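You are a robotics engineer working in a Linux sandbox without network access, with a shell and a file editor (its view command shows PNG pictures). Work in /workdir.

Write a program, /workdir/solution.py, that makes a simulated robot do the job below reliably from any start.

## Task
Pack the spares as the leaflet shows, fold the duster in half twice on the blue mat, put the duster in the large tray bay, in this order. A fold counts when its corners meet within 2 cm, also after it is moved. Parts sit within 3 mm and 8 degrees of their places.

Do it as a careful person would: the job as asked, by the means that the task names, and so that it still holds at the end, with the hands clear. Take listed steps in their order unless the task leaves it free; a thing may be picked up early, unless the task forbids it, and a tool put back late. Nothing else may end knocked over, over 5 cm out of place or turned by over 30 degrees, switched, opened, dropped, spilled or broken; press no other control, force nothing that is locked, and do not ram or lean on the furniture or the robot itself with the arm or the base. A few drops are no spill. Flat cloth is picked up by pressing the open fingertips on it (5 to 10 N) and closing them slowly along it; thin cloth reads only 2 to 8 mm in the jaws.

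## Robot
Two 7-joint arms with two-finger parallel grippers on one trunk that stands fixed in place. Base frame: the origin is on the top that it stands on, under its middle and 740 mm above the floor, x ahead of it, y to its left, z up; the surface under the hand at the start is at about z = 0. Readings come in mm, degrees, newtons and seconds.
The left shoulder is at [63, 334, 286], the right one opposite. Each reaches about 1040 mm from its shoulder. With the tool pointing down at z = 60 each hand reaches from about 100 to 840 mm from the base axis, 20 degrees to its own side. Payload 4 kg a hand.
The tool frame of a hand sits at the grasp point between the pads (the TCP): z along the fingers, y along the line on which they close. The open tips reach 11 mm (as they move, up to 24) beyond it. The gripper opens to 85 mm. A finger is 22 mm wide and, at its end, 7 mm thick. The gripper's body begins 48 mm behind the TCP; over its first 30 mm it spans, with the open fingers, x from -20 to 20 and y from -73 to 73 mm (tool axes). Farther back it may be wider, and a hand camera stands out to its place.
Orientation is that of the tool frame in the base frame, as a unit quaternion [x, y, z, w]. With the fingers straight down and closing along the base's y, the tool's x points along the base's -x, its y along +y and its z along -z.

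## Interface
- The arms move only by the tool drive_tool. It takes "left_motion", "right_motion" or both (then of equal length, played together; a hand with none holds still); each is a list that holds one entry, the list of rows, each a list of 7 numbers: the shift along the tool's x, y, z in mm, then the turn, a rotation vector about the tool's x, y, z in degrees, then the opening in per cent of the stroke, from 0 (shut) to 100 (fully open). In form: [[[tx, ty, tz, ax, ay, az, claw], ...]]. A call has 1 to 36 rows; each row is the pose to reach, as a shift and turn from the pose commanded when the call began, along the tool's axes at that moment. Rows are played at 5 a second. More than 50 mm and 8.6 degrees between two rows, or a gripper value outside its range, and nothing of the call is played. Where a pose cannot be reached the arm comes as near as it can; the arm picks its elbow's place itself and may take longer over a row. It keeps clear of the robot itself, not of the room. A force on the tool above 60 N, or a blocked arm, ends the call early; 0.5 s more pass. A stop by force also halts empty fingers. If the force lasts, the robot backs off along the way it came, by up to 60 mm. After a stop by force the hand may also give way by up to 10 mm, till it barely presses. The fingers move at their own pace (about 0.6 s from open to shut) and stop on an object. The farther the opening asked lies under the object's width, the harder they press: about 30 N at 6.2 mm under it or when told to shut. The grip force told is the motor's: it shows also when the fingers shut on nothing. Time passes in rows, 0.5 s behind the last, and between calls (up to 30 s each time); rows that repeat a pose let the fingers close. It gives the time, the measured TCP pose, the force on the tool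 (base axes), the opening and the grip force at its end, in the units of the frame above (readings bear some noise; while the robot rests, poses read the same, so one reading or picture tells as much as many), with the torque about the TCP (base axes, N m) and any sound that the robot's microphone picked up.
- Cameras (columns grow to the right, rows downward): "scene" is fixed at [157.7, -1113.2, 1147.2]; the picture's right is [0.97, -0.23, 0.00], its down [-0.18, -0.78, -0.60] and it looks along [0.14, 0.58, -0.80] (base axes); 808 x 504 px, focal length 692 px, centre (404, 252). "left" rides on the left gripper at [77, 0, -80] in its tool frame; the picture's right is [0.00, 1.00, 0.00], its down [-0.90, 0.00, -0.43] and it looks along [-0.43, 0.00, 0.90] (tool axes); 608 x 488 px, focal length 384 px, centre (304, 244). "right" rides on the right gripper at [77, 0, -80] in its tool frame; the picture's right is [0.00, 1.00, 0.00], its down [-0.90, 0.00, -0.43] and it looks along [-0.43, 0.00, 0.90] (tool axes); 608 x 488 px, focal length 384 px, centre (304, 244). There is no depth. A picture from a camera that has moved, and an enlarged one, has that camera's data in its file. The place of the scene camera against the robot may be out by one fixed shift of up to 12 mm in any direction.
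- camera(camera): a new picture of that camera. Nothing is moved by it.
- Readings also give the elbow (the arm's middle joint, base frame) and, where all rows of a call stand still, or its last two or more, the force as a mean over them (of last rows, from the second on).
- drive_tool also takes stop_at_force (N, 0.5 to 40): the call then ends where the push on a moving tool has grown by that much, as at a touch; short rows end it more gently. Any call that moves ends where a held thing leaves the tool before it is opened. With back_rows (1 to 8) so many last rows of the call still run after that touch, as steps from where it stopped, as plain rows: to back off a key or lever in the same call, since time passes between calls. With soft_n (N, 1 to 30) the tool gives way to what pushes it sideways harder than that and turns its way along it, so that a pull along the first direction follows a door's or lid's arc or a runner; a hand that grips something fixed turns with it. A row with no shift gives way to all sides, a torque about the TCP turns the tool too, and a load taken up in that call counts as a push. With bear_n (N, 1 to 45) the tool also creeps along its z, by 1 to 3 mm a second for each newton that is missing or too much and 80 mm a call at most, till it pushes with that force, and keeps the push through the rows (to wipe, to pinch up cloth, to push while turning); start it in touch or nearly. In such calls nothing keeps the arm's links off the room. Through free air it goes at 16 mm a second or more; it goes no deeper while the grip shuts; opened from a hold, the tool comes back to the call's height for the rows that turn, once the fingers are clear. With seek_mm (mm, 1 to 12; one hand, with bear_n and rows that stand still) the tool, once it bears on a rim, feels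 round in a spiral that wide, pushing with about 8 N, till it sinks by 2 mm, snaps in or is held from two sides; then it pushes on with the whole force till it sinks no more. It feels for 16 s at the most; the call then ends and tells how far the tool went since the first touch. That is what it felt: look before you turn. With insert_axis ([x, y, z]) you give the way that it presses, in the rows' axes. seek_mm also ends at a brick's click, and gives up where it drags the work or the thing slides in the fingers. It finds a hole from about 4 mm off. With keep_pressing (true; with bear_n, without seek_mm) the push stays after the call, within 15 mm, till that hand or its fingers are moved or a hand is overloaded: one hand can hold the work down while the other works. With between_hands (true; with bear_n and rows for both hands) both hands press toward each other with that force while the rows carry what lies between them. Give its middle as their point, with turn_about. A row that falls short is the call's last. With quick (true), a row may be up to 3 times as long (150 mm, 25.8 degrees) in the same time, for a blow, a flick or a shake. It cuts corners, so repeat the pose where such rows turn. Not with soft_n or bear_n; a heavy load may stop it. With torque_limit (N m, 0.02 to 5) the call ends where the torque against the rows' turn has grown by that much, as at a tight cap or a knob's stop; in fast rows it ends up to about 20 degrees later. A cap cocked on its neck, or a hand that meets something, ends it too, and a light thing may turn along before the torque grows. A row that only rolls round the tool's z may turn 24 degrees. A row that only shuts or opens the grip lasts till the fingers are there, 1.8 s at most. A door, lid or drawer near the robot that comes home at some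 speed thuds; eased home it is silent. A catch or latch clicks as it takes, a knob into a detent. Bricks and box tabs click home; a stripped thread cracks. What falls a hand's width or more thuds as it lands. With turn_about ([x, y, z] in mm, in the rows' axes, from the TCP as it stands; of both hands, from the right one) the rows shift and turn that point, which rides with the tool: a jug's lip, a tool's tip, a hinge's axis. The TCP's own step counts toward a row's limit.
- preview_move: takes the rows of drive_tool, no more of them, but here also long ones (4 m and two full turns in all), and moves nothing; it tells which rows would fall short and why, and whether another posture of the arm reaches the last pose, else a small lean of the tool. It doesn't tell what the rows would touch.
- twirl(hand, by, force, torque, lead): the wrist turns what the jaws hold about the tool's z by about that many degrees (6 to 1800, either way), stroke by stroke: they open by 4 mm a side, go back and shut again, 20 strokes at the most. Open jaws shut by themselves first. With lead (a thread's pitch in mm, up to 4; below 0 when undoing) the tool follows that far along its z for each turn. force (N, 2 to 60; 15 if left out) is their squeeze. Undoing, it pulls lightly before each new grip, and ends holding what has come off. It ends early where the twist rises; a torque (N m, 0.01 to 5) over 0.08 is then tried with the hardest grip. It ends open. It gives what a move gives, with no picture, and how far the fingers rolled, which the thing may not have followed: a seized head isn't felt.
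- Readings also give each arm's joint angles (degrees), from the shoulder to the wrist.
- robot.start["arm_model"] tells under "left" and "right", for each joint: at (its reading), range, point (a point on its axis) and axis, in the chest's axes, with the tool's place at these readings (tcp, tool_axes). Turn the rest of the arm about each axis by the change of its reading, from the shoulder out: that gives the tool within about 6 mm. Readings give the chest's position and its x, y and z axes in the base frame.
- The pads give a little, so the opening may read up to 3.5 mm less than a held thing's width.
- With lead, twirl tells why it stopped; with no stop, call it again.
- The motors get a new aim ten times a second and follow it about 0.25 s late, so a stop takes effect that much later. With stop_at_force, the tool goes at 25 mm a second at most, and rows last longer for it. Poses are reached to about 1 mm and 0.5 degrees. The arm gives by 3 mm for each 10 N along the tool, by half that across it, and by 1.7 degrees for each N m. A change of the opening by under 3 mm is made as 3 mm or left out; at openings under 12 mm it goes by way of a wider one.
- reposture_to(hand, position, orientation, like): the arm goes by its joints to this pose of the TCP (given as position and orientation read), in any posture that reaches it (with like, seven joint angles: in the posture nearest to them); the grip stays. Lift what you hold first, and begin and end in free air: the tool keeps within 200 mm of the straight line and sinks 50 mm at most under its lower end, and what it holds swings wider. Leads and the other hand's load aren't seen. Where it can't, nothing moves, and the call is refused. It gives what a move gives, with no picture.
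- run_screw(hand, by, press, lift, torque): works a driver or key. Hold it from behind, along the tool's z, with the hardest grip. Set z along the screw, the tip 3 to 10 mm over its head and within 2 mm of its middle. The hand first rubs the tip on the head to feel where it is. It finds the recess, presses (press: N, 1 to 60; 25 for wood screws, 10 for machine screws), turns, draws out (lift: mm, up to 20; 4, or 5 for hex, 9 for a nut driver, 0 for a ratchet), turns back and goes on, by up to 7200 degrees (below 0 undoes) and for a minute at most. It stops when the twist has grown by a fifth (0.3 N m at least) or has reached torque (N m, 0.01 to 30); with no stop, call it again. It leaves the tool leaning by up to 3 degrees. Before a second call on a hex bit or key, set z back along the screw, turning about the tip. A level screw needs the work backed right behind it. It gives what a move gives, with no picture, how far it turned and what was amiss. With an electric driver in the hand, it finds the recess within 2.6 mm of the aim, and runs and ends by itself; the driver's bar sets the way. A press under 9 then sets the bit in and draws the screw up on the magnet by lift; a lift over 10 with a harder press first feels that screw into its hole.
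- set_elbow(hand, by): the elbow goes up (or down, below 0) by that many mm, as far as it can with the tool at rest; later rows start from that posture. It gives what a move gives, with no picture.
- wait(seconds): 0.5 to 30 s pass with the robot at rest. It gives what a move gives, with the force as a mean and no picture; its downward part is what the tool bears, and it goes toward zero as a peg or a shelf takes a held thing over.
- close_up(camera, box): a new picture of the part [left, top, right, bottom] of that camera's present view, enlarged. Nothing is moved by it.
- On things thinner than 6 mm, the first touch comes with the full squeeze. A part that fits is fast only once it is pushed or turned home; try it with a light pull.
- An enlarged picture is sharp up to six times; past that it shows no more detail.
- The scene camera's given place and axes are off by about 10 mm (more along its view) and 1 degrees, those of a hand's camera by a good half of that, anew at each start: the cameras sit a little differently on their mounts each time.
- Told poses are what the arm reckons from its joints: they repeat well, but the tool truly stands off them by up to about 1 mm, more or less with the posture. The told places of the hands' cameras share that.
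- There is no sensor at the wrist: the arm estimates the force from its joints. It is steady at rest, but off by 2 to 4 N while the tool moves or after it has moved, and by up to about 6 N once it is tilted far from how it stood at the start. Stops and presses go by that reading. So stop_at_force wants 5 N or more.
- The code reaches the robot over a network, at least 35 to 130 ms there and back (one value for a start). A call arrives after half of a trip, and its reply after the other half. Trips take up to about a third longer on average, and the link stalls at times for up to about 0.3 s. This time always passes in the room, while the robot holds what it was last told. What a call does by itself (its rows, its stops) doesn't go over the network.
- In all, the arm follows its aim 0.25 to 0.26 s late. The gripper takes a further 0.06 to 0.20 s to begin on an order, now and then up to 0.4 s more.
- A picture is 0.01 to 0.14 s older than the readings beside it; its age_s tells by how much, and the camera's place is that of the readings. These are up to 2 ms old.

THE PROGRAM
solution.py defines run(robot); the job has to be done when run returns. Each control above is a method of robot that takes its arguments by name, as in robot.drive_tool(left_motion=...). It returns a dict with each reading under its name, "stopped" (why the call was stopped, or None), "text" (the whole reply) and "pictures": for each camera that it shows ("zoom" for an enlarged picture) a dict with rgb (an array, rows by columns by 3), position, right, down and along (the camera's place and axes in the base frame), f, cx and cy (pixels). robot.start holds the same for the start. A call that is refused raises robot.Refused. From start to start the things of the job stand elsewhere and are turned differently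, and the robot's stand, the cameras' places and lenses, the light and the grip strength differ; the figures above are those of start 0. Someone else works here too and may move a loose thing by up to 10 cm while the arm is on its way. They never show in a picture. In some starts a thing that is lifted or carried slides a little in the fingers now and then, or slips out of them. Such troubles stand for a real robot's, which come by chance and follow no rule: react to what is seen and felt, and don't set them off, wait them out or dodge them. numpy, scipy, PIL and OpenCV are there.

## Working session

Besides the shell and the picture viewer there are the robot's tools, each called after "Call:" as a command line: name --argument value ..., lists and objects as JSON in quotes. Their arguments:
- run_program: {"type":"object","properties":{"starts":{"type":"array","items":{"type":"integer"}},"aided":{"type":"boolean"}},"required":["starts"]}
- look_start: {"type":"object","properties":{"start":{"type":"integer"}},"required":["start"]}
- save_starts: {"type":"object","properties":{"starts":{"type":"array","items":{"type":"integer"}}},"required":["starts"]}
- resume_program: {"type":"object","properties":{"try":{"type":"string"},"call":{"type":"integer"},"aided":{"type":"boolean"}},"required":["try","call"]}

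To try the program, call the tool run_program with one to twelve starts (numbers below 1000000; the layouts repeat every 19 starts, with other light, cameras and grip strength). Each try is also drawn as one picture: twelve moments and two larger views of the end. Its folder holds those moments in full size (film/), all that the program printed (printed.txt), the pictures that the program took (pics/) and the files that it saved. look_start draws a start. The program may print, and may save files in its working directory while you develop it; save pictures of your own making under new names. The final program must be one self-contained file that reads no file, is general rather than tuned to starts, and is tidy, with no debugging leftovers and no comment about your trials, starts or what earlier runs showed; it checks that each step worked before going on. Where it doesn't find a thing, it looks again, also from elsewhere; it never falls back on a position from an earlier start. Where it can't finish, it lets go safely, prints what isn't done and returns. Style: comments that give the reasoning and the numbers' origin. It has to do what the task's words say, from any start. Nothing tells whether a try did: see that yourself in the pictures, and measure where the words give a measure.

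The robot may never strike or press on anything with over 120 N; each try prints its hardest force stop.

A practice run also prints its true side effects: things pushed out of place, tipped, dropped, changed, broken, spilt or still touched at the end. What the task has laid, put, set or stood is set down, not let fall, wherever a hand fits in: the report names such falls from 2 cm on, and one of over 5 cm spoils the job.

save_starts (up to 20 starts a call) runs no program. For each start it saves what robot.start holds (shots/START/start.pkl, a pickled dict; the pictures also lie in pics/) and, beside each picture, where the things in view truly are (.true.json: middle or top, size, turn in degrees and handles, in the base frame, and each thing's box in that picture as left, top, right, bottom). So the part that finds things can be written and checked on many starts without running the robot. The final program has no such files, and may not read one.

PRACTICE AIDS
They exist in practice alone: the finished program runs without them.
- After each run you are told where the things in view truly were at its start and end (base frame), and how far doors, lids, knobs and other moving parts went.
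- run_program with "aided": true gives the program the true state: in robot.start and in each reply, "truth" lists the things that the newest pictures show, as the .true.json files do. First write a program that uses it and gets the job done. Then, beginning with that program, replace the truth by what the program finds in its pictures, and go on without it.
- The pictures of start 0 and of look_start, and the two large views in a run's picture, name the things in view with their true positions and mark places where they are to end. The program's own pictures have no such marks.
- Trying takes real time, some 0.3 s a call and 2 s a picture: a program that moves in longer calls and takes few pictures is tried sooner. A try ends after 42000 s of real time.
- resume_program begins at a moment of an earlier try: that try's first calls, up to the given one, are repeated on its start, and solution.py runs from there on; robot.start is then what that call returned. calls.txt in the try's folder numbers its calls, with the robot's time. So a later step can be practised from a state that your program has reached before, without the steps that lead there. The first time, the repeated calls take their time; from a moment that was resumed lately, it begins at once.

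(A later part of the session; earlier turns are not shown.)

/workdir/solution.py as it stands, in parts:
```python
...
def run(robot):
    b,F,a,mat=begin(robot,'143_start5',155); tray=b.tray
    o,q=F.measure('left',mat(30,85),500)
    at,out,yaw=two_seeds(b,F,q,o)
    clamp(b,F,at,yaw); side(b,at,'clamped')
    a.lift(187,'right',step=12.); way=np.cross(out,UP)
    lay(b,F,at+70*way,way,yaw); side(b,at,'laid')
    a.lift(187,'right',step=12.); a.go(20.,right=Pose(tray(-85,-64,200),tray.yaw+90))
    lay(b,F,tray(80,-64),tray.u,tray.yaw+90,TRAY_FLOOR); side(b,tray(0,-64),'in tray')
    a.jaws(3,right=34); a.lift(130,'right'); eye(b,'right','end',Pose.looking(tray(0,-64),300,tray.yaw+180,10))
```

```bash
cd /workdir; cat dev/ex3.py; cat dev/st.py; cat dev/t.sh
```

```text
"""dev: fold 2 by a nested midline ridge"""
from st import *
SV=[]
def side(b,p,text,k=1.):
    if not SV: SV.append(View(b.robot.camera(camera='scene')['pictures']['scene']))
    x,y=SV[0].project(p); r=b.robot.close_up(camera='scene',box=[int(x-80*k),int(y-60*k),int(x+80*k),int(y+60*k)])
    keep(r['pictures']['zoom']['rgb'],f'{dv.start_no()} '+text); dv.log('  state',text,st_text(corners(r)))
st_text=text
def eye(b,hand,text,pose=None):
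    v=b.look(hand,pose); keep(v.rgb[:456],f'{dv.start_no()} '+text); dv.log('  state',text,st_text(corners())); return v
def order2(b):
    """half fold: T right, B right, B left, T left (by height)"""
    C=corners(b.robot.camera(camera='scene')); u=b.mat.local(C)[:,0]; r,l=np.argsort(-u)[:2],np.argsort(-u)[2:]
    r=r[np.argsort(-C[r,2])]; l=l[np.argsort(C[l,2])]; ORD[0]=[*r,*l]
def begin(robot,run,call):
    b,F,a,mat=setup(robot,run,call); attach(b); order2(b); return b,F,a,mat
def edge_pose(at,out,yaw,pitch,gap,z):
    """fingers pitched so that their edge on the side `out` is lowest, and lies at `at`, height z"""
    s=np.radians(pitch)
    return Pose.of_tips(at_height(at,z)-11*np.cos(s)*out+11*np.sin(s)*UP,yaw,-pitch*out,gap)
def expose(F,hand,hem,out,yaw,gap,by,pitch=10,inside=12):
    a=F.arms; z=MAT_TOP+2*LAYER
    E=lambda d,h:edge_pose(hem-d*out,out,yaw,pitch,gap,z+h)
    a.go(**{hand:E(inside,60)}); a.go(8.,**{hand:[E(inside,8),E(inside,2),E(inside,-1),E(inside,-1)]})
    a.go(4.,**{hand:[E(inside+by,-1),E(inside+by,-1),E(inside+by,20)]})
def seed(F,hand,hem,out,yaw,gap,inside,pitch=10,force=8,end=0):
    a=F.arms; E=lambda h,g:edge_pose(hem-inside*out,out,yaw,pitch,g,MAT_TOP+LAYER+h)
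    a.go(15.,**{hand:E(12,gap)}); a.touch(hand,21); sunk=(a.aim[hand].place-E(0,gap).place)[2]
    a.play({hand:[E(sunk,g) for g in closing(gap) if g>=end]},bear_n=force); dv.log('  seeded',sunk,a.width(hand))
def hem_line(o,hem,out,half):
    """the silhouette under both fingers"""
    al=np.cross(out,UP); l,r=(o.edge(hem+k*half*al,-out) for k in(-1,1))
    out=np.cross(UP,unit(r-l)); return (l+r)/2,out
def two_seeds(b,F,q,o,gap=76,by=28,inside=7,end=0):
    a=F.arms
    out=unit(q[0]+q[1]-q[2]-q[3]); hem=o.edge((q[0]+q[1])/2,-out); near=o.edge((q[2]+q[3])/2,out); yaw=135+wrap(bearing(out)+180-135)
    expose(F,'left',hem,out,yaw,gap,by)
    v=eye(b,'left','exposed',Pose.looking(hem-20*out,190,yaw,20,gap=gap))
    hem,out2=hem_line(Outline(v,CLOTH_TOP),hem,out,gap/2+3); yaw2=135+wrap(bearing(out2)+180-135)
    seed(F,'left',hem,out2,yaw2,gap,inside,end=end); side(b,hem-60*out,'seed 1')
    a.jaws(3,left=34); a.lift(90,'left')
    o=Outline(eye(b,'left','ruck',Pose.looking(hem-70*out,300,yaw,12)),CLOTH_TOP)
    near,out3=hem_line(o,near,-out,gap/2+3)
    seed(F,'left',near,-out,yaw,gap,16,pitch=0,end=end) if 0 else seed(F,'left',near,-out,yaw,gap,3,pitch=0,end=end); side(b,hem-60*out,'seed 2')
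    a.jaws(3,left=34); a.lift(90,'left')
    eye(b,'left','ruck',Pose.looking(hem-70*out,300,yaw,12)); eye(b,'left','ruck',Pose.looking(hem-20*out,200,yaw,55))
    return (hem+near)/2,out,yaw
def clamp(b,F,at,yaw,gap=60,z=8,hand='right'):
    a=F.arms; b.park(OTHER[hand]); g=Pose.of_tips(at_height(at,MAT_TOP+z),yaw,0*UP,0).but(gap=gap)
    a.go(**{hand:g.shifted(70*UP)}); a.go(12.,**{hand:g}); a.play({hand:[g.but(gap=x) for x in closing(gap)[2:]]}); dv.log('  clamped',a.width(hand))
def lay(b,F,end,way,yaw,floor=MAT_TOP,hand='right',path=((170,163),(155,133),(118,98),(80,58),(40,23),(0,9))):
    a=F.arms; T=[Pose.of_tips(at_height(end-d*way,floor+z),yaw,0*UP,0) for d,z in path]
    a.go(20.,**{hand:T[0]}); side(b,T[0].place-100*UP,'hung'); a.go(12.,**{hand:T[1:]})
"""dev: statistics harness for whole cloth runs (truth at each snap, corners listed top layer first)"""
import sys; sys.path.insert(0,'/workdir/dev')
from ex import *
ORD=[None]; B=[None]
def corners(r=None):
    t=cl.TRUTH[0] if r is None else next((t for t in r.get('truth',[]) if t['name']=='duster'),None)
    return np.array(t['own_corners']) if t and 'own_corners' in t else None
def text(C):
    if C is None: return ''
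    b=B[0]; C=C if ORD[0] is None else C[ORD[0]]
    return show(np.c_[b.mat.local(C),C[:,2]])
def snap(name,s):
    b=B[0]
    if isinstance(s,View):
        C=corners(); name=name.strip()
        if C is not None and ORD[0] is not None and name in('tip','corner') and cl.spread_of(C)<90:
            keep(s.plan(s.rgb,Frame(C.mean(0),b.mat.yaw+90),10,64,.4)[40:280,:320],f'{dv.start_no()}:{dv.CALLS[0]} {name} {cl.spread_of(C):.0f}')
        elif name=='raised': keep(s.rgb,f'{dv.start_no()}:{dv.CALLS[0]} {name}')
        return text(C)
    return text(corners(b.robot.camera(camera='scene'))) if cl.TRUTH[0] else ''
_fold_once=Folder.fold_once
def fold_once(s,quad,*a):
    C=corners()
    if C is not None: ORD[0]=[int(np.linalg.norm(C-quad[k],axis=1).argmin()) for k in(3,0,1,2)]
    dv.log(' FLAT',round(s.arms.now['time_s']),text(C)); pickle.dump(ORD[0],open('ord.pkl','wb'))
    return _fold_once(s,quad,*a)
import pickle
Folder.fold_once=fold_once
def attach(b,run=None):
    B[0]=b; dv.SNAP[0]=snap; dv.QUIET=True
    if run: ORD[0]=pickle.load(open(f'/workdir/runs/{run}/ord.pkl','rb')); pickle.dump(ORD[0],open('ord.pkl','wb'))
def probe(F,hand,yaw,spots,floor,deep=-1.5):
    a=F.arms; out=[]
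    rows=[F.pressing(hand,s,yaw,0,16,7,deep,deep,floor=floor) for s in spots]
    a.go(**{hand:rows[0][0].shifted(50*UP)}); a.go(**{hand:rows[0][0]})
    last=rows[0][0]
    for r in rows:
        a.play({hand:[last]+r}); last=r[0]
        m=a.measured(hand); out.append((m.place[2]+m.turn.apply(24*UP)[2]-floor,a.force(hand)[2]))
    a.play({hand:[last]}); a.lift(110,hand)
    return np.array(out)
def endscan(F):
    b=F.bench; tray=b.tray
    o=F.view_of('right',tray(*BAY_CENTRE),330)
    if not o.area or tray.local(o.middle)[0]<-100: return
    q=o.quad(tray.yaw); c=q[3]; inward=unit(q[1]-q[3]); C=corners()
    if np.any(abs(tray.local(c)-BAY_CENTRE)>(95,85)): return
    ds=(-8,70,52,40,30,22,16,10,4)
    z=probe(F,'right',bearing(inward)-90,[c+(d-7)*inward for d in ds],TRAY_FLOOR)
    f=Frame(c,bearing(inward)); C=C[ORD[0]]
    dv.log(' scan',' '.join(f'{x:.0f},{y:.0f},{h:.0f}' for (x,y),h in zip(f.local(C),C[:,2])),f'|{cl.spread_of(C):.0f} z',' '.join(f'{d}:{h-z[0,0]:.1f}' for d,(h,_) in zip(ds,z)))
    F.view_tip(c,'scanned')
#!/bin/bash
# t.sh glob [regex]: cloth log lines
for r in /workdir/runs/$1; do echo "== ${r##*/}"; grep -E "${2:-truth|measure|held|askew|no pat|raised|shove|shut|hung|open|turned|!!}" $r/log.txt | grep -v '!! [a-z]* F \[[^]]*\]\( right F [^]]*\]\)\?$' | sed -E "s/  */ /g; s/\[ /[/g; s/ \]/]/g; s/([0-9][0-9])\.[0-9]* /\1 /g; s/\.[0-9]*\]/]/g" | cut -c1-${3:-150}; done
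```

```bash
cd /workdir; sed -i "s/'143_start5',155/'143_start5',153/" solution.py; cat dev/src/a_head.py dev/src/c_move.py dev/src/d_bench.py
```

```text
"""Pack the spares, fold the duster twice on the mat and lay it in the large tray bay.

Lengths are in mm and angles in degrees. Sizes of the things are their catalogue sizes;
where the things stand is always read from the pictures of the two hand cameras.
"""
import cv2
import numpy as np
from scipy import ndimage
from scipy.optimize import least_squares
from scipy.spatial.transform import Rotation

HANDS = ("left", "right")
UP = np.array([0.0, 0.0, 1.0])
STROKE = 85.0                              # full opening of the jaws
CAMERA_AT = np.array([77.0, 0.0, -80.0])   # hand camera in the tool frame
CAMERA_TILT = 25.5                         # its axis against the tool's: asin(0.43)
WRIST = 310.0                              # TCP to the centre of the wrist
SHOULDER = {"left": np.array([63.0, 334, 286]), "right": np.array([63.0, -334, 286])}
FOLDED_ARM = 262.0                         # least shoulder-to-wrist span the elbow allows

# The tray in its own frame: u along the rows of holders, v from the bay to the holders.
TRAY_HALF = (113.0, 165.0)
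TRAY_FLOOR, TRAY_RIM = 4.0, 24.0
BAY_CENTRE = (0.0, -64.0)
DIVIDER = 31.0                             # v of the wall between the bay and the holders
RING_TOP, RING_WALL = 20.0, 3.0
MAT_HALF, MAT_TOP = 190.0, 3.0
DUSTER = 270.0                             # side of the open duster


class Spare:
    """A part. `bands` are its stretches as (colour, width, (from height, to height)), the telling one
    first; `tips` is the height above its foot at which the fingertips hold it; `seat` is its holder
    in the tray frame and `holder` that holder's colour."""

    def __init__(self, name, size, height, bands, tips, seat, holder):
        self.name, self.size, self.height, self.bands = name, size, height, bands
        self.tips, self.seat, self.holder = tips, seat, holder
        self.colour, _, self.band = bands[0]
        self.boxy = size[0] != size[1]
        self.two_headed = bands[0][0] == bands[-1][0]   # both ends look alike from afar
        self.radius = np.hypot(*size) / 2 if self.boxy else size[0] / 2
        self.play = 1.0 if self.boxy else 1.5     # between it and its holder, each side
        self.skin, self.normals, self.paint = self.sample()
        self.colours = np.array([colour for colour, _, _ in bands])[self.paint]

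    def sample(self):
        """Some 300 evenly spread points of the surface, with their normals and their band's number."""
        x, y, z = grid = np.mgrid[-20:20, -20:20, -2:66] + 0.5
        solid = np.zeros(x.shape, int)
        for k, (_, width, (low, high)) in enumerate(self.bands):
            across = (abs(x) < width / 2) & (abs(y) < self.size[1] / 2) if self.boxy else np.hypot(x, y) < width / 2
            solid[across & (low < z) & (z < high)] = k + 1
        slope = -np.array(np.gradient(ndimage.gaussian_filter(np.float32(solid > 0), 1.0)))
        shell = np.flatnonzero((solid > 0) & ~ndimage.binary_erosion(solid > 0))
        chosen = np.random.default_rng(0).permutation(shell)[:300]
        normals = slope.reshape(3, -1).T[chosen]
        normals /= np.linalg.norm(normals, axis=1, keepdims=True) + 1e-9
        return grid.reshape(3, -1).T[chosen] + normals / 2, normals, solid.ravel()[chosen] - 1


def nozzle(colour, u):
    return Spare(colour + " nozzle", (18, 18), 46, ((colour, 18, (13, 31)), ("amber", 18, (0, 13))), 19, (u, 65), colour)


# In the order of the leaflet's steps 2 to 7, each with the holder that the leaflet shows.
SPARES = (
    Spare("oil dropper", (30, 30), 74, (("amber", 30, (1, 47)), ("amber", 23, (47, 52)), ("plain", 16, (52, 64))),
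          26, (-81, 129), "amber"),
    Spare("grease pot", (36, 36), 32, (("blue", 36, (24, 32)), ("plain", 34, (0, 24))), 20, (-27, 129), "blue"),
    Spare("test wire spool", (33, 33), 34, (("black", 33, (32, 34)), ("copper", 30, (2, 32)), ("black", 33, (0, 2))),
          20, (27, 129), "brown"),
    Spare("fuse pack", (36, 22), 32, (("plain", 36, (0, 32)),), 19, (81, 129), "bright"),
    Spare("spare sensor", (22, 22), 46, (("black", 22, (36, 46)), ("plain", 21, (0, 36))), 22, (81, 65), "black"),
    nozzle("green", 27), nozzle("yellow", -27), nozzle("red", -81),
)
RINGED = tuple(s for s in SPARES if s.holder in ("amber", "blue", "green", "yellow", "red"))   # these mark the tray


class Trouble(Exception):
    """A step that could not be finished."""


def heading(angle):
    a = np.radians(angle)
    return np.array([np.cos(a), np.sin(a), 0.0])


def bearing(d):
    return np.degrees(np.arctan2(d[1], d[0]))


def wrap(angle, period=360.0):
    return (angle + period / 2) % period - period / 2


def unit(d):
    return d / max(np.linalg.norm(d), 1e-9)


def at_height(p, z):
    return np.array([p[0], p[1], z], float)


class Frame:
    """A place and a turn on the table; calling it maps (u, v, z) to the base frame."""

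    def __init__(self, centre, yaw):
        self.centre, self.yaw = at_height(centre, 0), float(yaw)
        self.u, self.v = heading(yaw), heading(yaw + 90)

    def __call__(self, u, v, z=0.0):
        u, v, z = (np.asarray(x, float)[..., None] for x in (u, v, z))
        return self.centre + u * self.u + v * self.v + z * UP

    def local(self, p):
        d = np.asarray(p, float)[..., :2] - self.centre[:2]
        return np.stack([d @ self.u[:2], d @ self.v[:2]], -1)


# --------------------------------------------------------------------------- motion

def tip_length(gap):
    """How far the fingertips stand beyond the TCP: the linkage draws them back as the jaws open."""
    return float(np.interp(gap, (0, 20, 45, 60, STROKE), (24, 24, 21.5, 18, 11)))


class Pose:
    """A TCP pose. At yaw 0 the jaws close along the base's y, and the camera is always on the side
    yaw + 180. `lean` is a level vector: where the fingers point, and by how many degrees off plumb.
    The wrists can turn from yaw -30 to 300, so yaws are never wrapped."""

    def __init__(self, place, yaw, lean=np.zeros(3), gap=None):
        self.place, self.yaw, self.lean, self.gap = np.array(place, float), yaw, np.array(lean, float), gap

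    @property
    def turn(self):
        tip = Rotation.from_rotvec(np.cross(self.lean, UP), degrees=True)
        return tip * Rotation.from_euler("z", self.yaw, degrees=True) * Rotation.from_quat([0, 1, 0, 0])

    def but(self, **changes):
        return Pose(**{**vars(self), **changes})

    def shifted(self, d):
        return self.but(place=self.place + d)

    def toward(self, other, t):
        mix = [a + t * (b - a) for a, b in zip((self.place, self.yaw, self.lean), (other.place, other.yaw, other.lean))]
        return Pose(*mix, other.gap)

    def eased(self, hand, way=None):
        """Near its own foot the arm can't hold the tool plumb, as the elbow folds only so far. Lean the
        fingers toward `way` (by default toward the foot) until the wrist is far enough out."""
        way = unit(at_height(SHOULDER[hand] - self.place, 0)) if way is None else way
        for extra in np.arange(0, 45, 0.5):
            pose = self.but(lean=self.lean + extra * way)
            if np.linalg.norm(pose.place - pose.turn.apply(WRIST * UP) - SHOULDER[hand]) >= FOLDED_ARM:
                break
        return pose

    @staticmethod
    def of_tips(tips, yaw, lean, gap):
        """The pose that has the middle between the fingertips at `tips`."""
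        pose = Pose(tips, yaw, lean, gap)
        return pose.shifted(-pose.turn.apply(tip_length(gap) * UP))

    @staticmethod
    def looking(target, distance, yaw, slant=0.0, gap=0.0):
        """The pose whose camera looks at `target`, `slant` degrees off straight down."""
        pose = Pose(target, yaw, (CAMERA_TILT - slant) * heading(yaw + 180), gap)
        axis = np.array([-np.sin(np.radians(CAMERA_TILT)), 0, np.cos(np.radians(CAMERA_TILT))])
        return pose.shifted(-pose.turn.apply(distance * axis + CAMERA_AT))


class Arms:
    """Absolute moves on top of drive_tool, whose rows count from the pose last commanded."""

    def __init__(self, robot):
        self.robot, self.now = robot, robot.start
        self.aim, self.unsure = {}, set()
        for hand in HANDS:
            self.aim[hand] = self.measured(hand, 0.0).but(gap=min(self.width(hand), STROKE))

    def measured(self, hand, near=None):
        turn = Rotation.from_quat(self.now[hand + "_orientation"])
        axis = turn.apply(UP)
        lean = unit(at_height(axis, 0)) * np.degrees(np.arccos(np.clip(-axis[2], -1, 1)))
        yaw = bearing((Rotation.from_rotvec(np.cross(UP, lean), degrees=True) * turn).apply([-1, 0, 0]))
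        near = self.aim[hand].yaw if near is None else near
        gap = self.aim[hand].gap if hand in self.aim else None
        return Pose(self.now[hand + "_position"], near + wrap(yaw - near), lean, gap)

    def width(self, hand):
        return self.now[hand + "_gripper_width"]

    def force(self, hand):
        return np.array(self.now[hand + "_contact_force"], float)

    def motions(self, rows):
        """{hand: [Pose, ...]} as the robot takes it: along the tool's axes, from the pose last commanded."""
        motions = {}
        for hand, poses in rows.items():
            back = self.aim[hand].turn.inv()
            motions[hand + "_motion"] = [[
                [*back.apply(p.place - self.aim[hand].place).tolist(),
                 *(back * p.turn).as_rotvec(degrees=True).tolist(),
                 float(np.clip((p.gap or 0) / STROKE * 100, 0, 100))] for p in poses]]
        return motions

    def can(self, rows):
        """Whether the arms could pass through {hand: [Pose, ...]}, by the robot's own reckoning."""
        return "fall short" not in self.robot.preview_move(**self.motions(rows))["text"]

    def play(self, rows, **options):
        """Drive through {hand: [Pose, ...]}. True if every row was played and reached."""
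        for first in range(0, len(next(iter(rows.values()))), 36):
            chunk = {hand: poses[first:first + 36] for hand, poses in rows.items()}
            self.now = self.robot.drive_tool(**self.motions(chunk), **options)
            done = not self.now["stopped"]
            for hand, poses in chunk.items():
                self.aim[hand] = poses[-1]
                there = self.measured(hand)
                off = np.linalg.norm(there.place - poses[-1].place)
                twist = np.degrees((there.turn.inv() * poses[-1].turn).magnitude())
                loaded = np.linalg.norm(self.force(hand)) > 5
                # After a stop or a press the robot's aim is only roughly known, and a loaded arm gives:
                # take the reading for it, and once more when the hand is next in free air.
                if self.now["stopped"] or "bear_n" in options or off > 8 or twist > 3:
                    self.aim[hand] = there
                    self.unsure.add(hand)
                    done = done and ("bear_n" in options or (off < 15 and twist < 5))
                elif not loaded and (hand in self.unsure or off > 2.5 or twist > 1):
                    self.aim[hand] = there
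                    self.unsure.discard(hand)
            if not done:
                return False
        return True

    def go(self, step=45.0, ease=None, **ways):
        """Straight lines through the waypoints given as left= and right=, `step` mm a row. Other
        keywords go to drive_tool. A waypoint without a gap keeps the jaws as they are."""
        options = {k: ways.pop(k) for k in list(ways) if k not in HANDS}
        ways = {hand: way if isinstance(way, list) else [way] for hand, way in ways.items()}
        rows = {hand: [self.aim[hand]] for hand in ways}
        for goals in zip(*ways.values()):
            legs = {}
            for hand, goal in zip(ways, goals):
                start = rows[hand][-1]
                legs[hand] = start, goal.but(gap=start.gap if goal.gap is None else goal.gap).eased(hand, ease)
            # A row may turn by 8.6 degrees; 6.5 leaves room for the easing on the way.
            count = int(np.ceil(max(max(np.linalg.norm(a.place - b.place) / step,
                                        (abs(a.yaw - b.yaw) + np.linalg.norm(a.lean - b.lean)) / 6.5, 0.1)
                                    for a, b in legs.values())))
            while True:
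                new = {hand: [a] + [a.toward(b, k / count).eased(hand, ease) for k in range(1, count + 1)]
                       for hand, (a, b) in legs.items()}
                jerk = max((p.turn.inv() * q.turn).magnitude() for r in new.values() for p, q in zip(r, r[1:]))
                if np.degrees(jerk) < 8.3 or count > 100:
                    break
                count += 1 + count // 4
            for hand in ways:
                rows[hand] += new[hand][1:]
        return self.play({hand: r[1:] for hand, r in rows.items()}, **options)

    def reposture(self, hand, pose, joints):
        """Go there by the joints, into the posture nearest to these angles, if the robot finds a way."""
        try:
            self.now = self.robot.reposture_to(hand=hand, position=pose.place.tolist(),
                                               orientation=pose.turn.as_quat().tolist(), like=joints)
        except self.robot.Refused:
            return
        self.aim[hand] = self.measured(hand, pose.yaw)

    def settle(self, hand, pose):
        """Go there and take out what the joints' friction leaves over, about a millimetre."""
        self.go(30.0, **{hand: pose})
        for _ in range(2):
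            there = self.measured(hand)
            if np.linalg.norm((there.place - pose.place)[:2]) < 0.4:
                break
            self.aim[hand] = there
            self.go(**{hand: pose})

    def jaws(self, steps=1, **gaps):
        self.play({hand: [self.aim[hand].but(gap=self.aim[hand].gap + (gap - self.aim[hand].gap) * k / steps)
                          for k in range(1, steps + 1)] for hand, gap in gaps.items()})

    def lift(self, z, *hands, step=30.0):
        """Straight up to that height, for those of the hands that are lower."""
        ways = {h: self.aim[h].but(place=at_height(self.aim[h].place, z)) for h in hands if self.aim[h].place[2] < z}
        return self.go(step, **ways) if ways else True

    def touch(self, hand, depth, force=5.0):
        """Sink by `depth` at most, until something is felt. True if it was."""
        self.go(3.0, stop_at_force=force, **{hand: self.aim[hand].shifted(-depth * UP)})
        return "force" in (self.now["stopped"] or "")


# --------------------------------------------------------------------------- the bench

PARKED = {"left": Pose((220, 110, 330), 135), "right": Pose((420, -470, 330), 135)}
ELBOW_UP = {"left": [54, -5, 0, 107, 0, 78, -2], "right": [-21, 10, 0, 91, 0, 79, -21]}   # joints there, with the rolls at 0
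HOVER = 165.0   # TCP height from which what lies under the tool shows clear of the fingers and their load


class Bench:
    """The robot with what it has learnt about its cameras and the table."""

    def __init__(self, robot):
        self.robot, self.arms = robot, Arms(robot)
        self.mount = {hand: np.zeros(6) for hand in HANDS}
        self.white = {hand: np.ones(3) for hand in HANDS}
        self.tray = self.mat = None

    def look(self, hand, pose=None):
        if pose is not None:
            self.arms.go(**{hand: pose})
        picture = self.robot.camera(camera=hand)["pictures"][hand]
        return View(picture, self.mount[hand], self.white[hand])

    def park(self, hand):
        """Up and back toward the arm's own side, in one line: a stretched arm can't go straight up.
        Work near its foot can wind the upper arm round, which would cost it reach; that is undone here."""
        arms, pose = self.arms, PARKED[hand]
        if np.linalg.norm(arms.aim[hand].place - pose.place) > 5:
            arms.go(**{hand: pose})
        if abs(np.subtract(arms.now[hand + "_joint angles"], ELBOW_UP[hand])).max() > 35:
            arms.reposture(hand, pose, ELBOW_UP[hand])

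    def find_tray(self):
        """Look over the right arm's part of the table until the tray shows."""
        for x, y in ((400, -430), (480, -300), (420, -600), (300, -560), (560, -460)):
            tray = self.look("right", Pose((x, y, 330), 135)).tray()
            if tray is not None:
                self.tray = tray
                return
        raise Trouble("the tray was not found")

    def rings(self, view, reach, spares=RINGED):
        """Sightings of those empty holders that lie clear of the picture's edge and the fingers."""
        found = []
        for spare in spares:
            x, y = view.project(self.tray(*spare.seat, RING_TOP / 2))
            if 35 < x < 573 and 35 < y < (255 if abs(x - 304) < 150 else 300):
                centre, quality = view.holder(spare, self.tray, reach)
                if quality > 0.4:
                    found.append((view, spare, view.project(centre)))
        return found

    def learn_tray(self):
        """Find the tray. Its grey floor tells the right camera's colour cast, its rings the true mount."""
        self.find_tray()
        # Near and far, turned and shifted: only so do a mount's shift and its twist come apart.
        views = [self.look("right", Pose(self.tray(u, v, z), self.tray.yaw + yaw)) for u, v, z, yaw in
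                 ((-30, 30, 300, 180), (-20, 90, 170, 180), (-30, 70, 160, 265), (40, 110, 290, 265), (-30, 110, 170, 90))]
        floor = np.concatenate([view.plan(view.rgb, Frame(self.tray(u, -10), 0), TRAY_FLOOR, 16, 2).reshape(-1, 3)
                                for view in views for u in (-55, 55)])
        grey = np.median(floor[floor.min(axis=1) > 75], axis=0)   # not the fingers, nor outside the picture
        self.white["right"] = grey / grey[1]
        for view in views:
            view.set_white(self.white["right"])
        for reach in (20, 5):
            seen = [s for view in views for s in self.rings(view, reach)]
            if len(seen) < 10:
                return False
            self.mount["right"], self.tray, miss = fit_mount(
                views, lambda tray: [view.project(tray(*spare.seat, (TRAY_FLOOR + RING_TOP) / 2)) - px for view, spare, px in seen],
                self.tray, self.mount["right"])
        log("calibrated right", self.mount["right"], len(seen), miss, self.tray.centre, self.tray.yaw)
        return miss < 0.6

    def learn_mat(self):
        """Find the mat, with its u toward the tray. Its blue and its edges calibrate the left camera."""
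        for x, y in ((130, -110), (300, -100), (200, 50), (250, -220)):
            view = self.look("left", Pose.looking((x, y, 0), 480, 135))
            if (mat := view.mat()) is not None:
                break
        else:
            return False
        toward = bearing(self.tray.centre - mat.centre)
        self.mat = mat = Frame(mat.centre, toward + wrap(mat.yaw - toward, 90))
        blue = np.median(view.rgb[view.colour("mat") > 0.9], axis=0)
        self.white["left"] = blue / blue[1] / np.exp((-0.31, 0, 0.26))   # the mat's own colour under white light
        views = [self.look("left", Pose.looking(mat(u, v), distance, mat.yaw + yaw, slant)) for u, v, distance, yaw, slant in
                 ((-40, 40, 480, 180, 0), (-110, 150, 240, 180, 25), (-70, 90, 330, 100, 20), (90, 110, 250, 180, 5), (20, 90, 400, 260, 10))]
        for reach in (25, 6):
            seen = [(view, k, view.mat_edge(Frame(self.mat.centre, self.mat.yaw + k), reach)) for view in views for k in (0, 90, 180, 270)]
            if sum(len(px) for _, _, px in seen) < 60:
                return False
            self.mount["left"], self.mat, miss = fit_mount(
                views, lambda mat: [(Frame(mat.centre, mat.yaw + k).local(view.hit(px, MAT_TOP))[:, 0] - MAT_HALF)
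                                    * view.f / view.place[2] for view, k, px in seen], self.mat, self.mount["left"])
        log("calibrated left", self.mount["left"], sum(len(px) for _, _, px in seen), miss, self.mat.centre, self.mat.yaw, show=True)
        return miss < 0.6

    def get_bearings(self):
        self.arms.jaws(left=0, right=0)   # shut fingers hide least of the picture
        self.park("left")
        if not any(self.learn_tray() for _ in range(3)):
            raise Trouble("the right camera could not be calibrated on the tray's rings")
        self.park("right")
        if not any(self.learn_mat() for _ in range(3)):
            raise Trouble("the blue mat was not found")
        self.park("left")
```

```bash
cd /workdir; sed -n 1,290p dev/src/g_fold.py
```

```text
# --------------------------------------------------------------------------- the duster

CLOTH_TOP = MAT_TOP + 2.0
# Mat coordinates that leave room for both hands between the trunk, the right arm's foot, the leaflet and the tray.
RIGHT_HEM, NEAR_HEM, FAR_HEM = 160.0, -65.0, 205.0
LAYER = 0.85    # thickness of the cloth under a pressing finger
PINCH = 45.0    # opening from which flat cloth is gathered
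INSET = 18.0    # from a corner to the middle of the fingers that hold it
OTHER = {"left": "right", "right": "left"}
ABREAST, WIDEST = 195.0, 285.0   # least and greatest distance of the hands side by side


class Folder:
    """Spreads the duster, folds it and lays it in the bay."""

    def __init__(self, bench):
        self.bench, self.arms, self.mat = bench, bench.arms, bench.mat
        self.yaw = self.mat.yaw + 180   # jaws across the line between the hands, cameras toward the tray
        self.sure = []                  # places known to be the cloth's own corners
        self.used = []                  # places where it was last held
        self.drawn = None               # the way that it was last drawn over the mat

    # ---- looking

    def view_of(self, hand, place, height):
        """The outline from right above `place`. The camera is tipped so that it shows above the fingers."""
        pose = Pose.looking(at_height(place, 0) - self.mat.u * height * np.tan(np.radians(13)),
                            height / np.cos(np.radians(13)), self.yaw, 13)
        return Outline(self.bench.look(hand, pose), CLOTH_TOP)

    def survey(self, place=None):
        """The whole outline, wherever the duster has got to."""
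        mat = self.mat
        place = mat(0, 70) if place is None else place
        self.bench.park("right")
        for hand, place in (("left", place), ("left", mat(-120, 120)), ("right", mat(300, 0)), ("left", mat(20, 250))):
            if hand == "right":
                self.bench.park("left")
            outline = self.view_of(hand, place, 540)
            if outline.area and not outline.whole and np.hypot(*(outline.middle - place)[:2]) > 40:
                outline = self.view_of(hand, outline.middle, 560)
            if outline.area:
                return outline
            self.bench.park(hand)
        raise Trouble("the duster was not found")

    # ---- taking hold

    def reach(self, hand, tips, yaw, gap=0.0, way=None):
        """The pose with the fingertips at `tips`, leaning toward `way` as much as the arm needs. By
        default that is along the fingers' width, so that both of them touch."""
        if way is None:
            way = heading(yaw) * np.sign(heading(yaw) @ (SHOULDER[hand] - tips))
        pose = Pose.of_tips(tips, yaw, 0 * UP, gap)
        for _ in range(3):
            pose = Pose.of_tips(tips, yaw, Pose(pose.place, yaw).eased(hand, way).lean, gap)
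        return pose

    def strain(self, hand, grip):
        """How awkward a grip is, from 0 on; infinite if the hand would be too near the tray's walls or the leaflet."""
        (u, v), in_tray = self.mat.local(grip.place), self.bench.tray.local(grip.place)
        lean = np.linalg.norm(grip.lean)
        clear = u < 188 and v < (220 if u > -20 else 300) or hand == "right" and np.all(abs(in_tray - BAY_CENTRE) < (72, 58))
        if not clear or lean > 36 or np.hypot(*grip.place[:2]) < 80:
            return np.inf
        return lean / 100 + max(abs(grip.yaw - 110) - 60, 0) / 200

    def corner_grip(self, hand, outline, corner, toward):
        """Jaws across the hem that runs from this corner toward the other hand, the outer finger off the cloth."""
        hem = unit(sum(corner.edges)) if corner.angle < 60 else max(corner.edges, key=lambda edge: edge @ toward)
        hem = hem if hem @ toward > 0.7 else toward
        frame = Frame(corner.place, bearing(hem))
        along, across = frame.local(outline.points).T
        under = across[(abs(along - INSET) < 8) & (abs(across) < 45)]
        side = np.sign(frame.v @ (outline.middle - corner.place))
        # 6 mm inside the hem; a tip that is narrower than the jaws is taken by its middle.
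        if len(under) == 0:
            offset = 0.0
        elif np.ptp(under) > 6 and (abs(along - INSET)[abs(across) < 45] < 2).sum() > 5 and np.ptp(under) < 34:
            offset = (under.max() + under.min()) / 2
        else:
            offset = side * (np.percentile(side * under, 15) + 6)
        yaw = bearing(hem if hand == "left" else -hem) + 180
        return self.reach(hand, frame(INSET, offset, CLOTH_TOP), 135 + wrap(yaw - 135), PINCH)

    def holding(self, *hands):
        return all(self.arms.width(hand) > 1.0 for hand in hands)   # empty jaws read 0

    def pinch(self, grips):
        """Press the open fingertips on the cloth and shut them slowly."""
        arms = self.arms
        if not arms.go(**{hand: grip.shifted(85 * UP) for hand, grip in grips.items()}):
            return False
        arms.go(15.0, **{hand: grip.shifted(18 * UP) for hand, grip in grips.items()})
        for hand in grips:
            for _ in range(2):
                if arms.force(hand)[2] < 3.5:
                    arms.touch(hand, arms.aim[hand].place[2] - grips[hand].place[2] + 9)
        for _ in range(3):   # cloth that slides from under a finger ends the call, as if it had been dropped
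            wide = max(arms.width(hand) for hand in grips)
            if wide < 13 or arms.play({hand: [arms.aim[hand].but(gap=gap) for gap in closing(wide)] for hand in grips}, bear_n=7):
                break
        log("  pinched", *[(h[0], round(arms.measured(h).place[2]), arms.width(h)) for h in grips])
        return self.holding(*grips)

    def let_go(self, *hands, gap=36.0):
        self.arms.jaws(3, **{hand: gap for hand in hands})
        self.arms.lift(130, *hands, step=15.0)

    def ready(self):
        """Poses from which the hands can get to any grips side by side."""
        return {"left": Pose(self.mat(-80, 100, 220), self.yaw), "right": Pose(self.mat(160, 100, 220), self.yaw)}

    def abreast(self, us, path):
        """Poses that take the fingertips of the hands, each at its u, along a path of (v, z)."""
        return {hand: [self.reach(hand, self.mat(u, v, z), self.yaw, way=-self.mat.v) for v, z in path] for hand, u in us.items()}

    def track(self, us, path, step=20.0):
        return self.arms.go(step, -self.mat.v, **self.abreast(us, path))

    def raising(self, grips, us, z):
        """Poses from two grips up to the height z over the mat's middle. The hands swing round each
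        other, since on straight lines they could come too close."""
        starts = {hand: grip.shifted(60 * UP).but(gap=0.0) for hand, grip in grips.items()}
        ends = self.abreast(us, [(100, z)])
        rows = {hand: [starts[hand]] for hand in HANDS}
        for t in (0.25, 0.5, 0.75, 1.0):
            left, right = (starts[hand].toward(ends[hand][0], t) for hand in HANDS)
            line = right.place - left.place
            apart = unit(line) * max(us["right"] - us["left"] - np.linalg.norm(line), 0) / 2
            rows["left"].append(left.shifted(-apart).eased("left"))
            rows["right"].append(right.shifted(apart).eased("right"))
        return rows

    @staticmethod
    def stations(grips, beyond):
        """The hands' u that keep their distance, with `beyond` mm of cloth outside the right one."""
        span = min(np.hypot(*(grips["right"].place - grips["left"].place)[:2]), WIDEST)
        return {"left": RIGHT_HEM - beyond - span, "right": RIGHT_HEM - beyond}

    # ---- spreading

    def rate(self, corner):
        def among(places):
            return any(np.hypot(*(corner.place - p)[:2]) < 35 for p in places)
        return corner.clean + 0.2 * (corner.angle < 100) + 0.4 * among(self.sure) - 0.3 * among(self.used)

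    def best_pair(self, outline):
        """The two places most likely to be the ends of one hem, and the grips for them; None if there are none."""
        plans = []
        for left, right in outline.pairs():
            span = np.linalg.norm(right.place - left.place)
            toward = unit(right.place - left.place)
            # The arms can cross only a little. Two doubled corners would just keep the folds between them.
            if span > ABREAST + 2 * INSET and toward[1] < 0.5 and max(left.clean, right.clean) > 0.55:
                grips = {"left": self.corner_grip("left", outline, left, toward),
                         "right": self.corner_grip("right", outline, right, -toward)}
                merit = self.rate(left) + self.rate(right) - sum(self.strain(*g) for g in grips.items())
                merit += (span < DUSTER + 15) * (0.3 + 0.5 * outline.straight(left.place, right.place))
                plans.append((merit, (left, right), grips))
        for merit, pair, grips in sorted((p for p in plans if p[0] > -np.inf), key=lambda plan: -plan[0])[:8]:
            up = self.raising(grips, self.stations(grips, INSET + pair[1].short), 290)
            if self.arms.can({hand: [self.ready()[hand], grip.shifted(85 * UP), grip] + up[hand] for hand, grip in grips.items()}):
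                log(" pair", merit, *[c.clean for c in pair], *[c.short for c in pair], *[self.mat.local(g.place) for g in grips.values()],
                    *[round(g.yaw) for g in grips.values()], np.linalg.norm(grips["right"].lean))
                return pair, grips
            log(" cannot", merit, *[self.mat.local(g.place) for g in grips.values()])
        return None

    def lay_out(self, beyond, onward, stretch):
        """Hang the duster from both hands and lay it out toward the far (1) or near (-1) side of the mat."""
        mat, arms = self.mat, self.arms
        us = self.stations(arms.aim, beyond)
        arms.go(25.0, **self.raising(arms.aim, us, 290))
        if not self.holding(*HANDS):
            return self.go_on_singly()
        room = us["left"] - (us["right"] - WIDEST)
        if stretch and room > 15:
            # A stop at 5 N comes some 15 mm after the cloth is taut, as the arms give.
            arms.go(5.0, left=arms.aim["left"].shifted(-room * mat.u), stop_at_force=5)
            us["left"] = min(us["left"], mat.local(arms.aim["left"].place)[0] + 15)
            log("  taut", us["right"] - us["left"], arms.now["stopped"] and "stop", arms.force("left") @ mat.u)
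        first, last = (NEAR_HEM - 10, FAR_HEM - 15) if onward > 0 else (FAR_HEM, NEAR_HEM + 15)
        for path, step in (([(first, 290), (first, 262)], 25.0), ([(last - 70 * onward, 70), (last, 12)], 15.0)):
            if not self.holding(*HANDS) or not self.track(us, path, step):
                return self.go_on_singly()
        log("  held", arms.width("left"), arms.width("right"))
        self.let_go(*HANDS)
        self.used = [mat(us["left"] - INSET, last + 15 * onward), mat(RIGHT_HEM, last + 15 * onward)]
        self.drawn = onward * mat.v

    def go_on_singly(self):
        """One of two hands has lost the duster: the other still has to lay it down."""
        hand = max(HANDS, key=self.arms.width)
        log("  singly", hand, self.arms.width(hand))
        self.let_go(OTHER[hand])
        self.bench.park(OTHER[hand])
        if self.holding(hand):
            self.trail(hand)
        self.let_go(hand)

    def hang_out(self, outline, pair, grips):
        left, right = (corner.place for corner in pair)
        # It leaves the jaws cleanly only if it trails on the side where it lay when they took it. That matters
        # when these are surely its corners; if not, it is laid outward, where its next ones are best reached.
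        beyond = np.cross(right - left, outline.middle - left)[2] > 0
        onward = -1 if beyond and min(self.rate(c) for c in pair) > P["natural"] else 1
        self.arms.go(**self.ready())
        self.sure, self.used = [], [left, right]
        if self.pinch(grips):
            self.lay_out(INSET + pair[1].short, onward, stretch=not outline.straight(left, right))
        else:
            self.let_go(*HANDS)

    def drag_out(self, outline):
        """Begin afresh: hang the duster from one hand, by its top layer."""
        plans = []
        for corner in outline.corners():
            inward = unit(sum(corner.edges))
            for hand in HANDS:
                for depth in (40, 70):
                    grip = self.reach(hand, corner.place + depth * inward, 135 + wrap(bearing(inward) - 45, 180), PINCH)
                    plans.append((self.rate(corner) - self.strain(hand, grip) - (hand == "right") - depth / 30, hand, grip, corner))
        for merit, hand, grip, corner in sorted(plans, key=lambda plan: -plan[0]):
            self.bench.park(OTHER[hand])
            if merit > -np.inf and self.arms.can({hand: [grip.shifted(85 * UP), grip]}):
                log(" drag", hand, self.mat.local(grip.place), grip.yaw)
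                self.sure, self.used = [], [corner.place]
                if not (self.pinch({hand: grip}) and self.trail(hand)):
                    self.let_go(hand)
                return
        raise Trouble("the duster lies where it can't be picked up")

    def trail(self, hand):
        """Draw the hanging duster out along the mat. What trails farthest is a corner. Hung from that
        as well, it shows the next corners. True if it has been let go."""
        mat, arms = self.mat, self.arms
        start, end = (mat(130, 60, 365), mat(-140, 180, 40)) if hand == "left" else (mat(-90, 130, 400), mat(150, 110, 40))
        arms.lift(250 if hand == "left" else 400, hand, step=25.0)
        for place, step in ((start, 25.0), (end, 20.0)):
            if self.holding(hand):
                arms.go(step, **{hand: Pose(place, self.yaw)})
        self.used, self.drawn = [], unit(at_height(end - start, 0))
        if hand == "right" or not self.holding(hand):
            return False
        outline = self.view_tail()
        tail = min(outline.corners() if outline.area else [], key=lambda c: c.place @ self.drawn, default=None)
        if tail is None:
            return False
        grip = self.corner_grip("right", outline, tail, unit(at_height(end - tail.place, 0)))
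        log(" tail", mat.local(grip.place), grip.yaw, np.linalg.norm(grip.lean))
        if self.strain("right", grip) == np.inf or not arms.can({"right": [grip.shifted(85 * UP), grip]}):
            return False
        if not self.pinch({"right": grip}):
            self.let_go("right")
            return False
        self.lay_out(INSET, 1, stretch=True)
        self.sure = self.used[1:]
        return True

    def view_tail(self):
        return Outline(self.bench.look("right", Pose.looking(self.mat(20, 100), 420, self.yaw, 20)), CLOTH_TOP)

    def lies_flat(self, outline, limit):
        """Its corners, if it lies open and none of them is short by `limit`."""
        quad = outline.quad(self.mat.yaw)
        short, bulge = outline.misfit(quad)
        log(" flat?", outline.area / DUSTER ** 2, lengths(quad), short, bulge, outline.flat.sum() / outline.area)
        square = np.all(abs(lengths(quad) - DUSTER) < 13) and outline.area > 0.9 * DUSTER ** 2
        return quad if outline.whole and square and max(*short, bulge) < limit else None

    def straighten(self, outline):
        """Of a duster that lies open but for its corners: roll those out and pat them flat."""
        if (quad := self.lies_flat(outline, 50)) is None:
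            return outline
        curled = np.flatnonzero(outline.misfit(quad)[0] > 11)
        for k in curled:
            outward = unit(quad[k] - quad[k ^ 2])
            any(self.smooth(hand, [quad[k] - 92 * outward], outward, 1) for hand in HANDS)
        if len(curled) and (quad := self.lies_flat(outline := self.survey(quad.mean(axis=0)), 16)) is None:
            return outline
        self.dress(quad, 1, 0, 3, 2, 1)
        return self.survey(quad.mean(axis=0))

    def spread(self):
        """Lay the duster out again and again, each time by its best corners, until it lies flat. Gives its corners."""
        best, stale = 0.0, 0
        for _ in range(ROUNDS):
```

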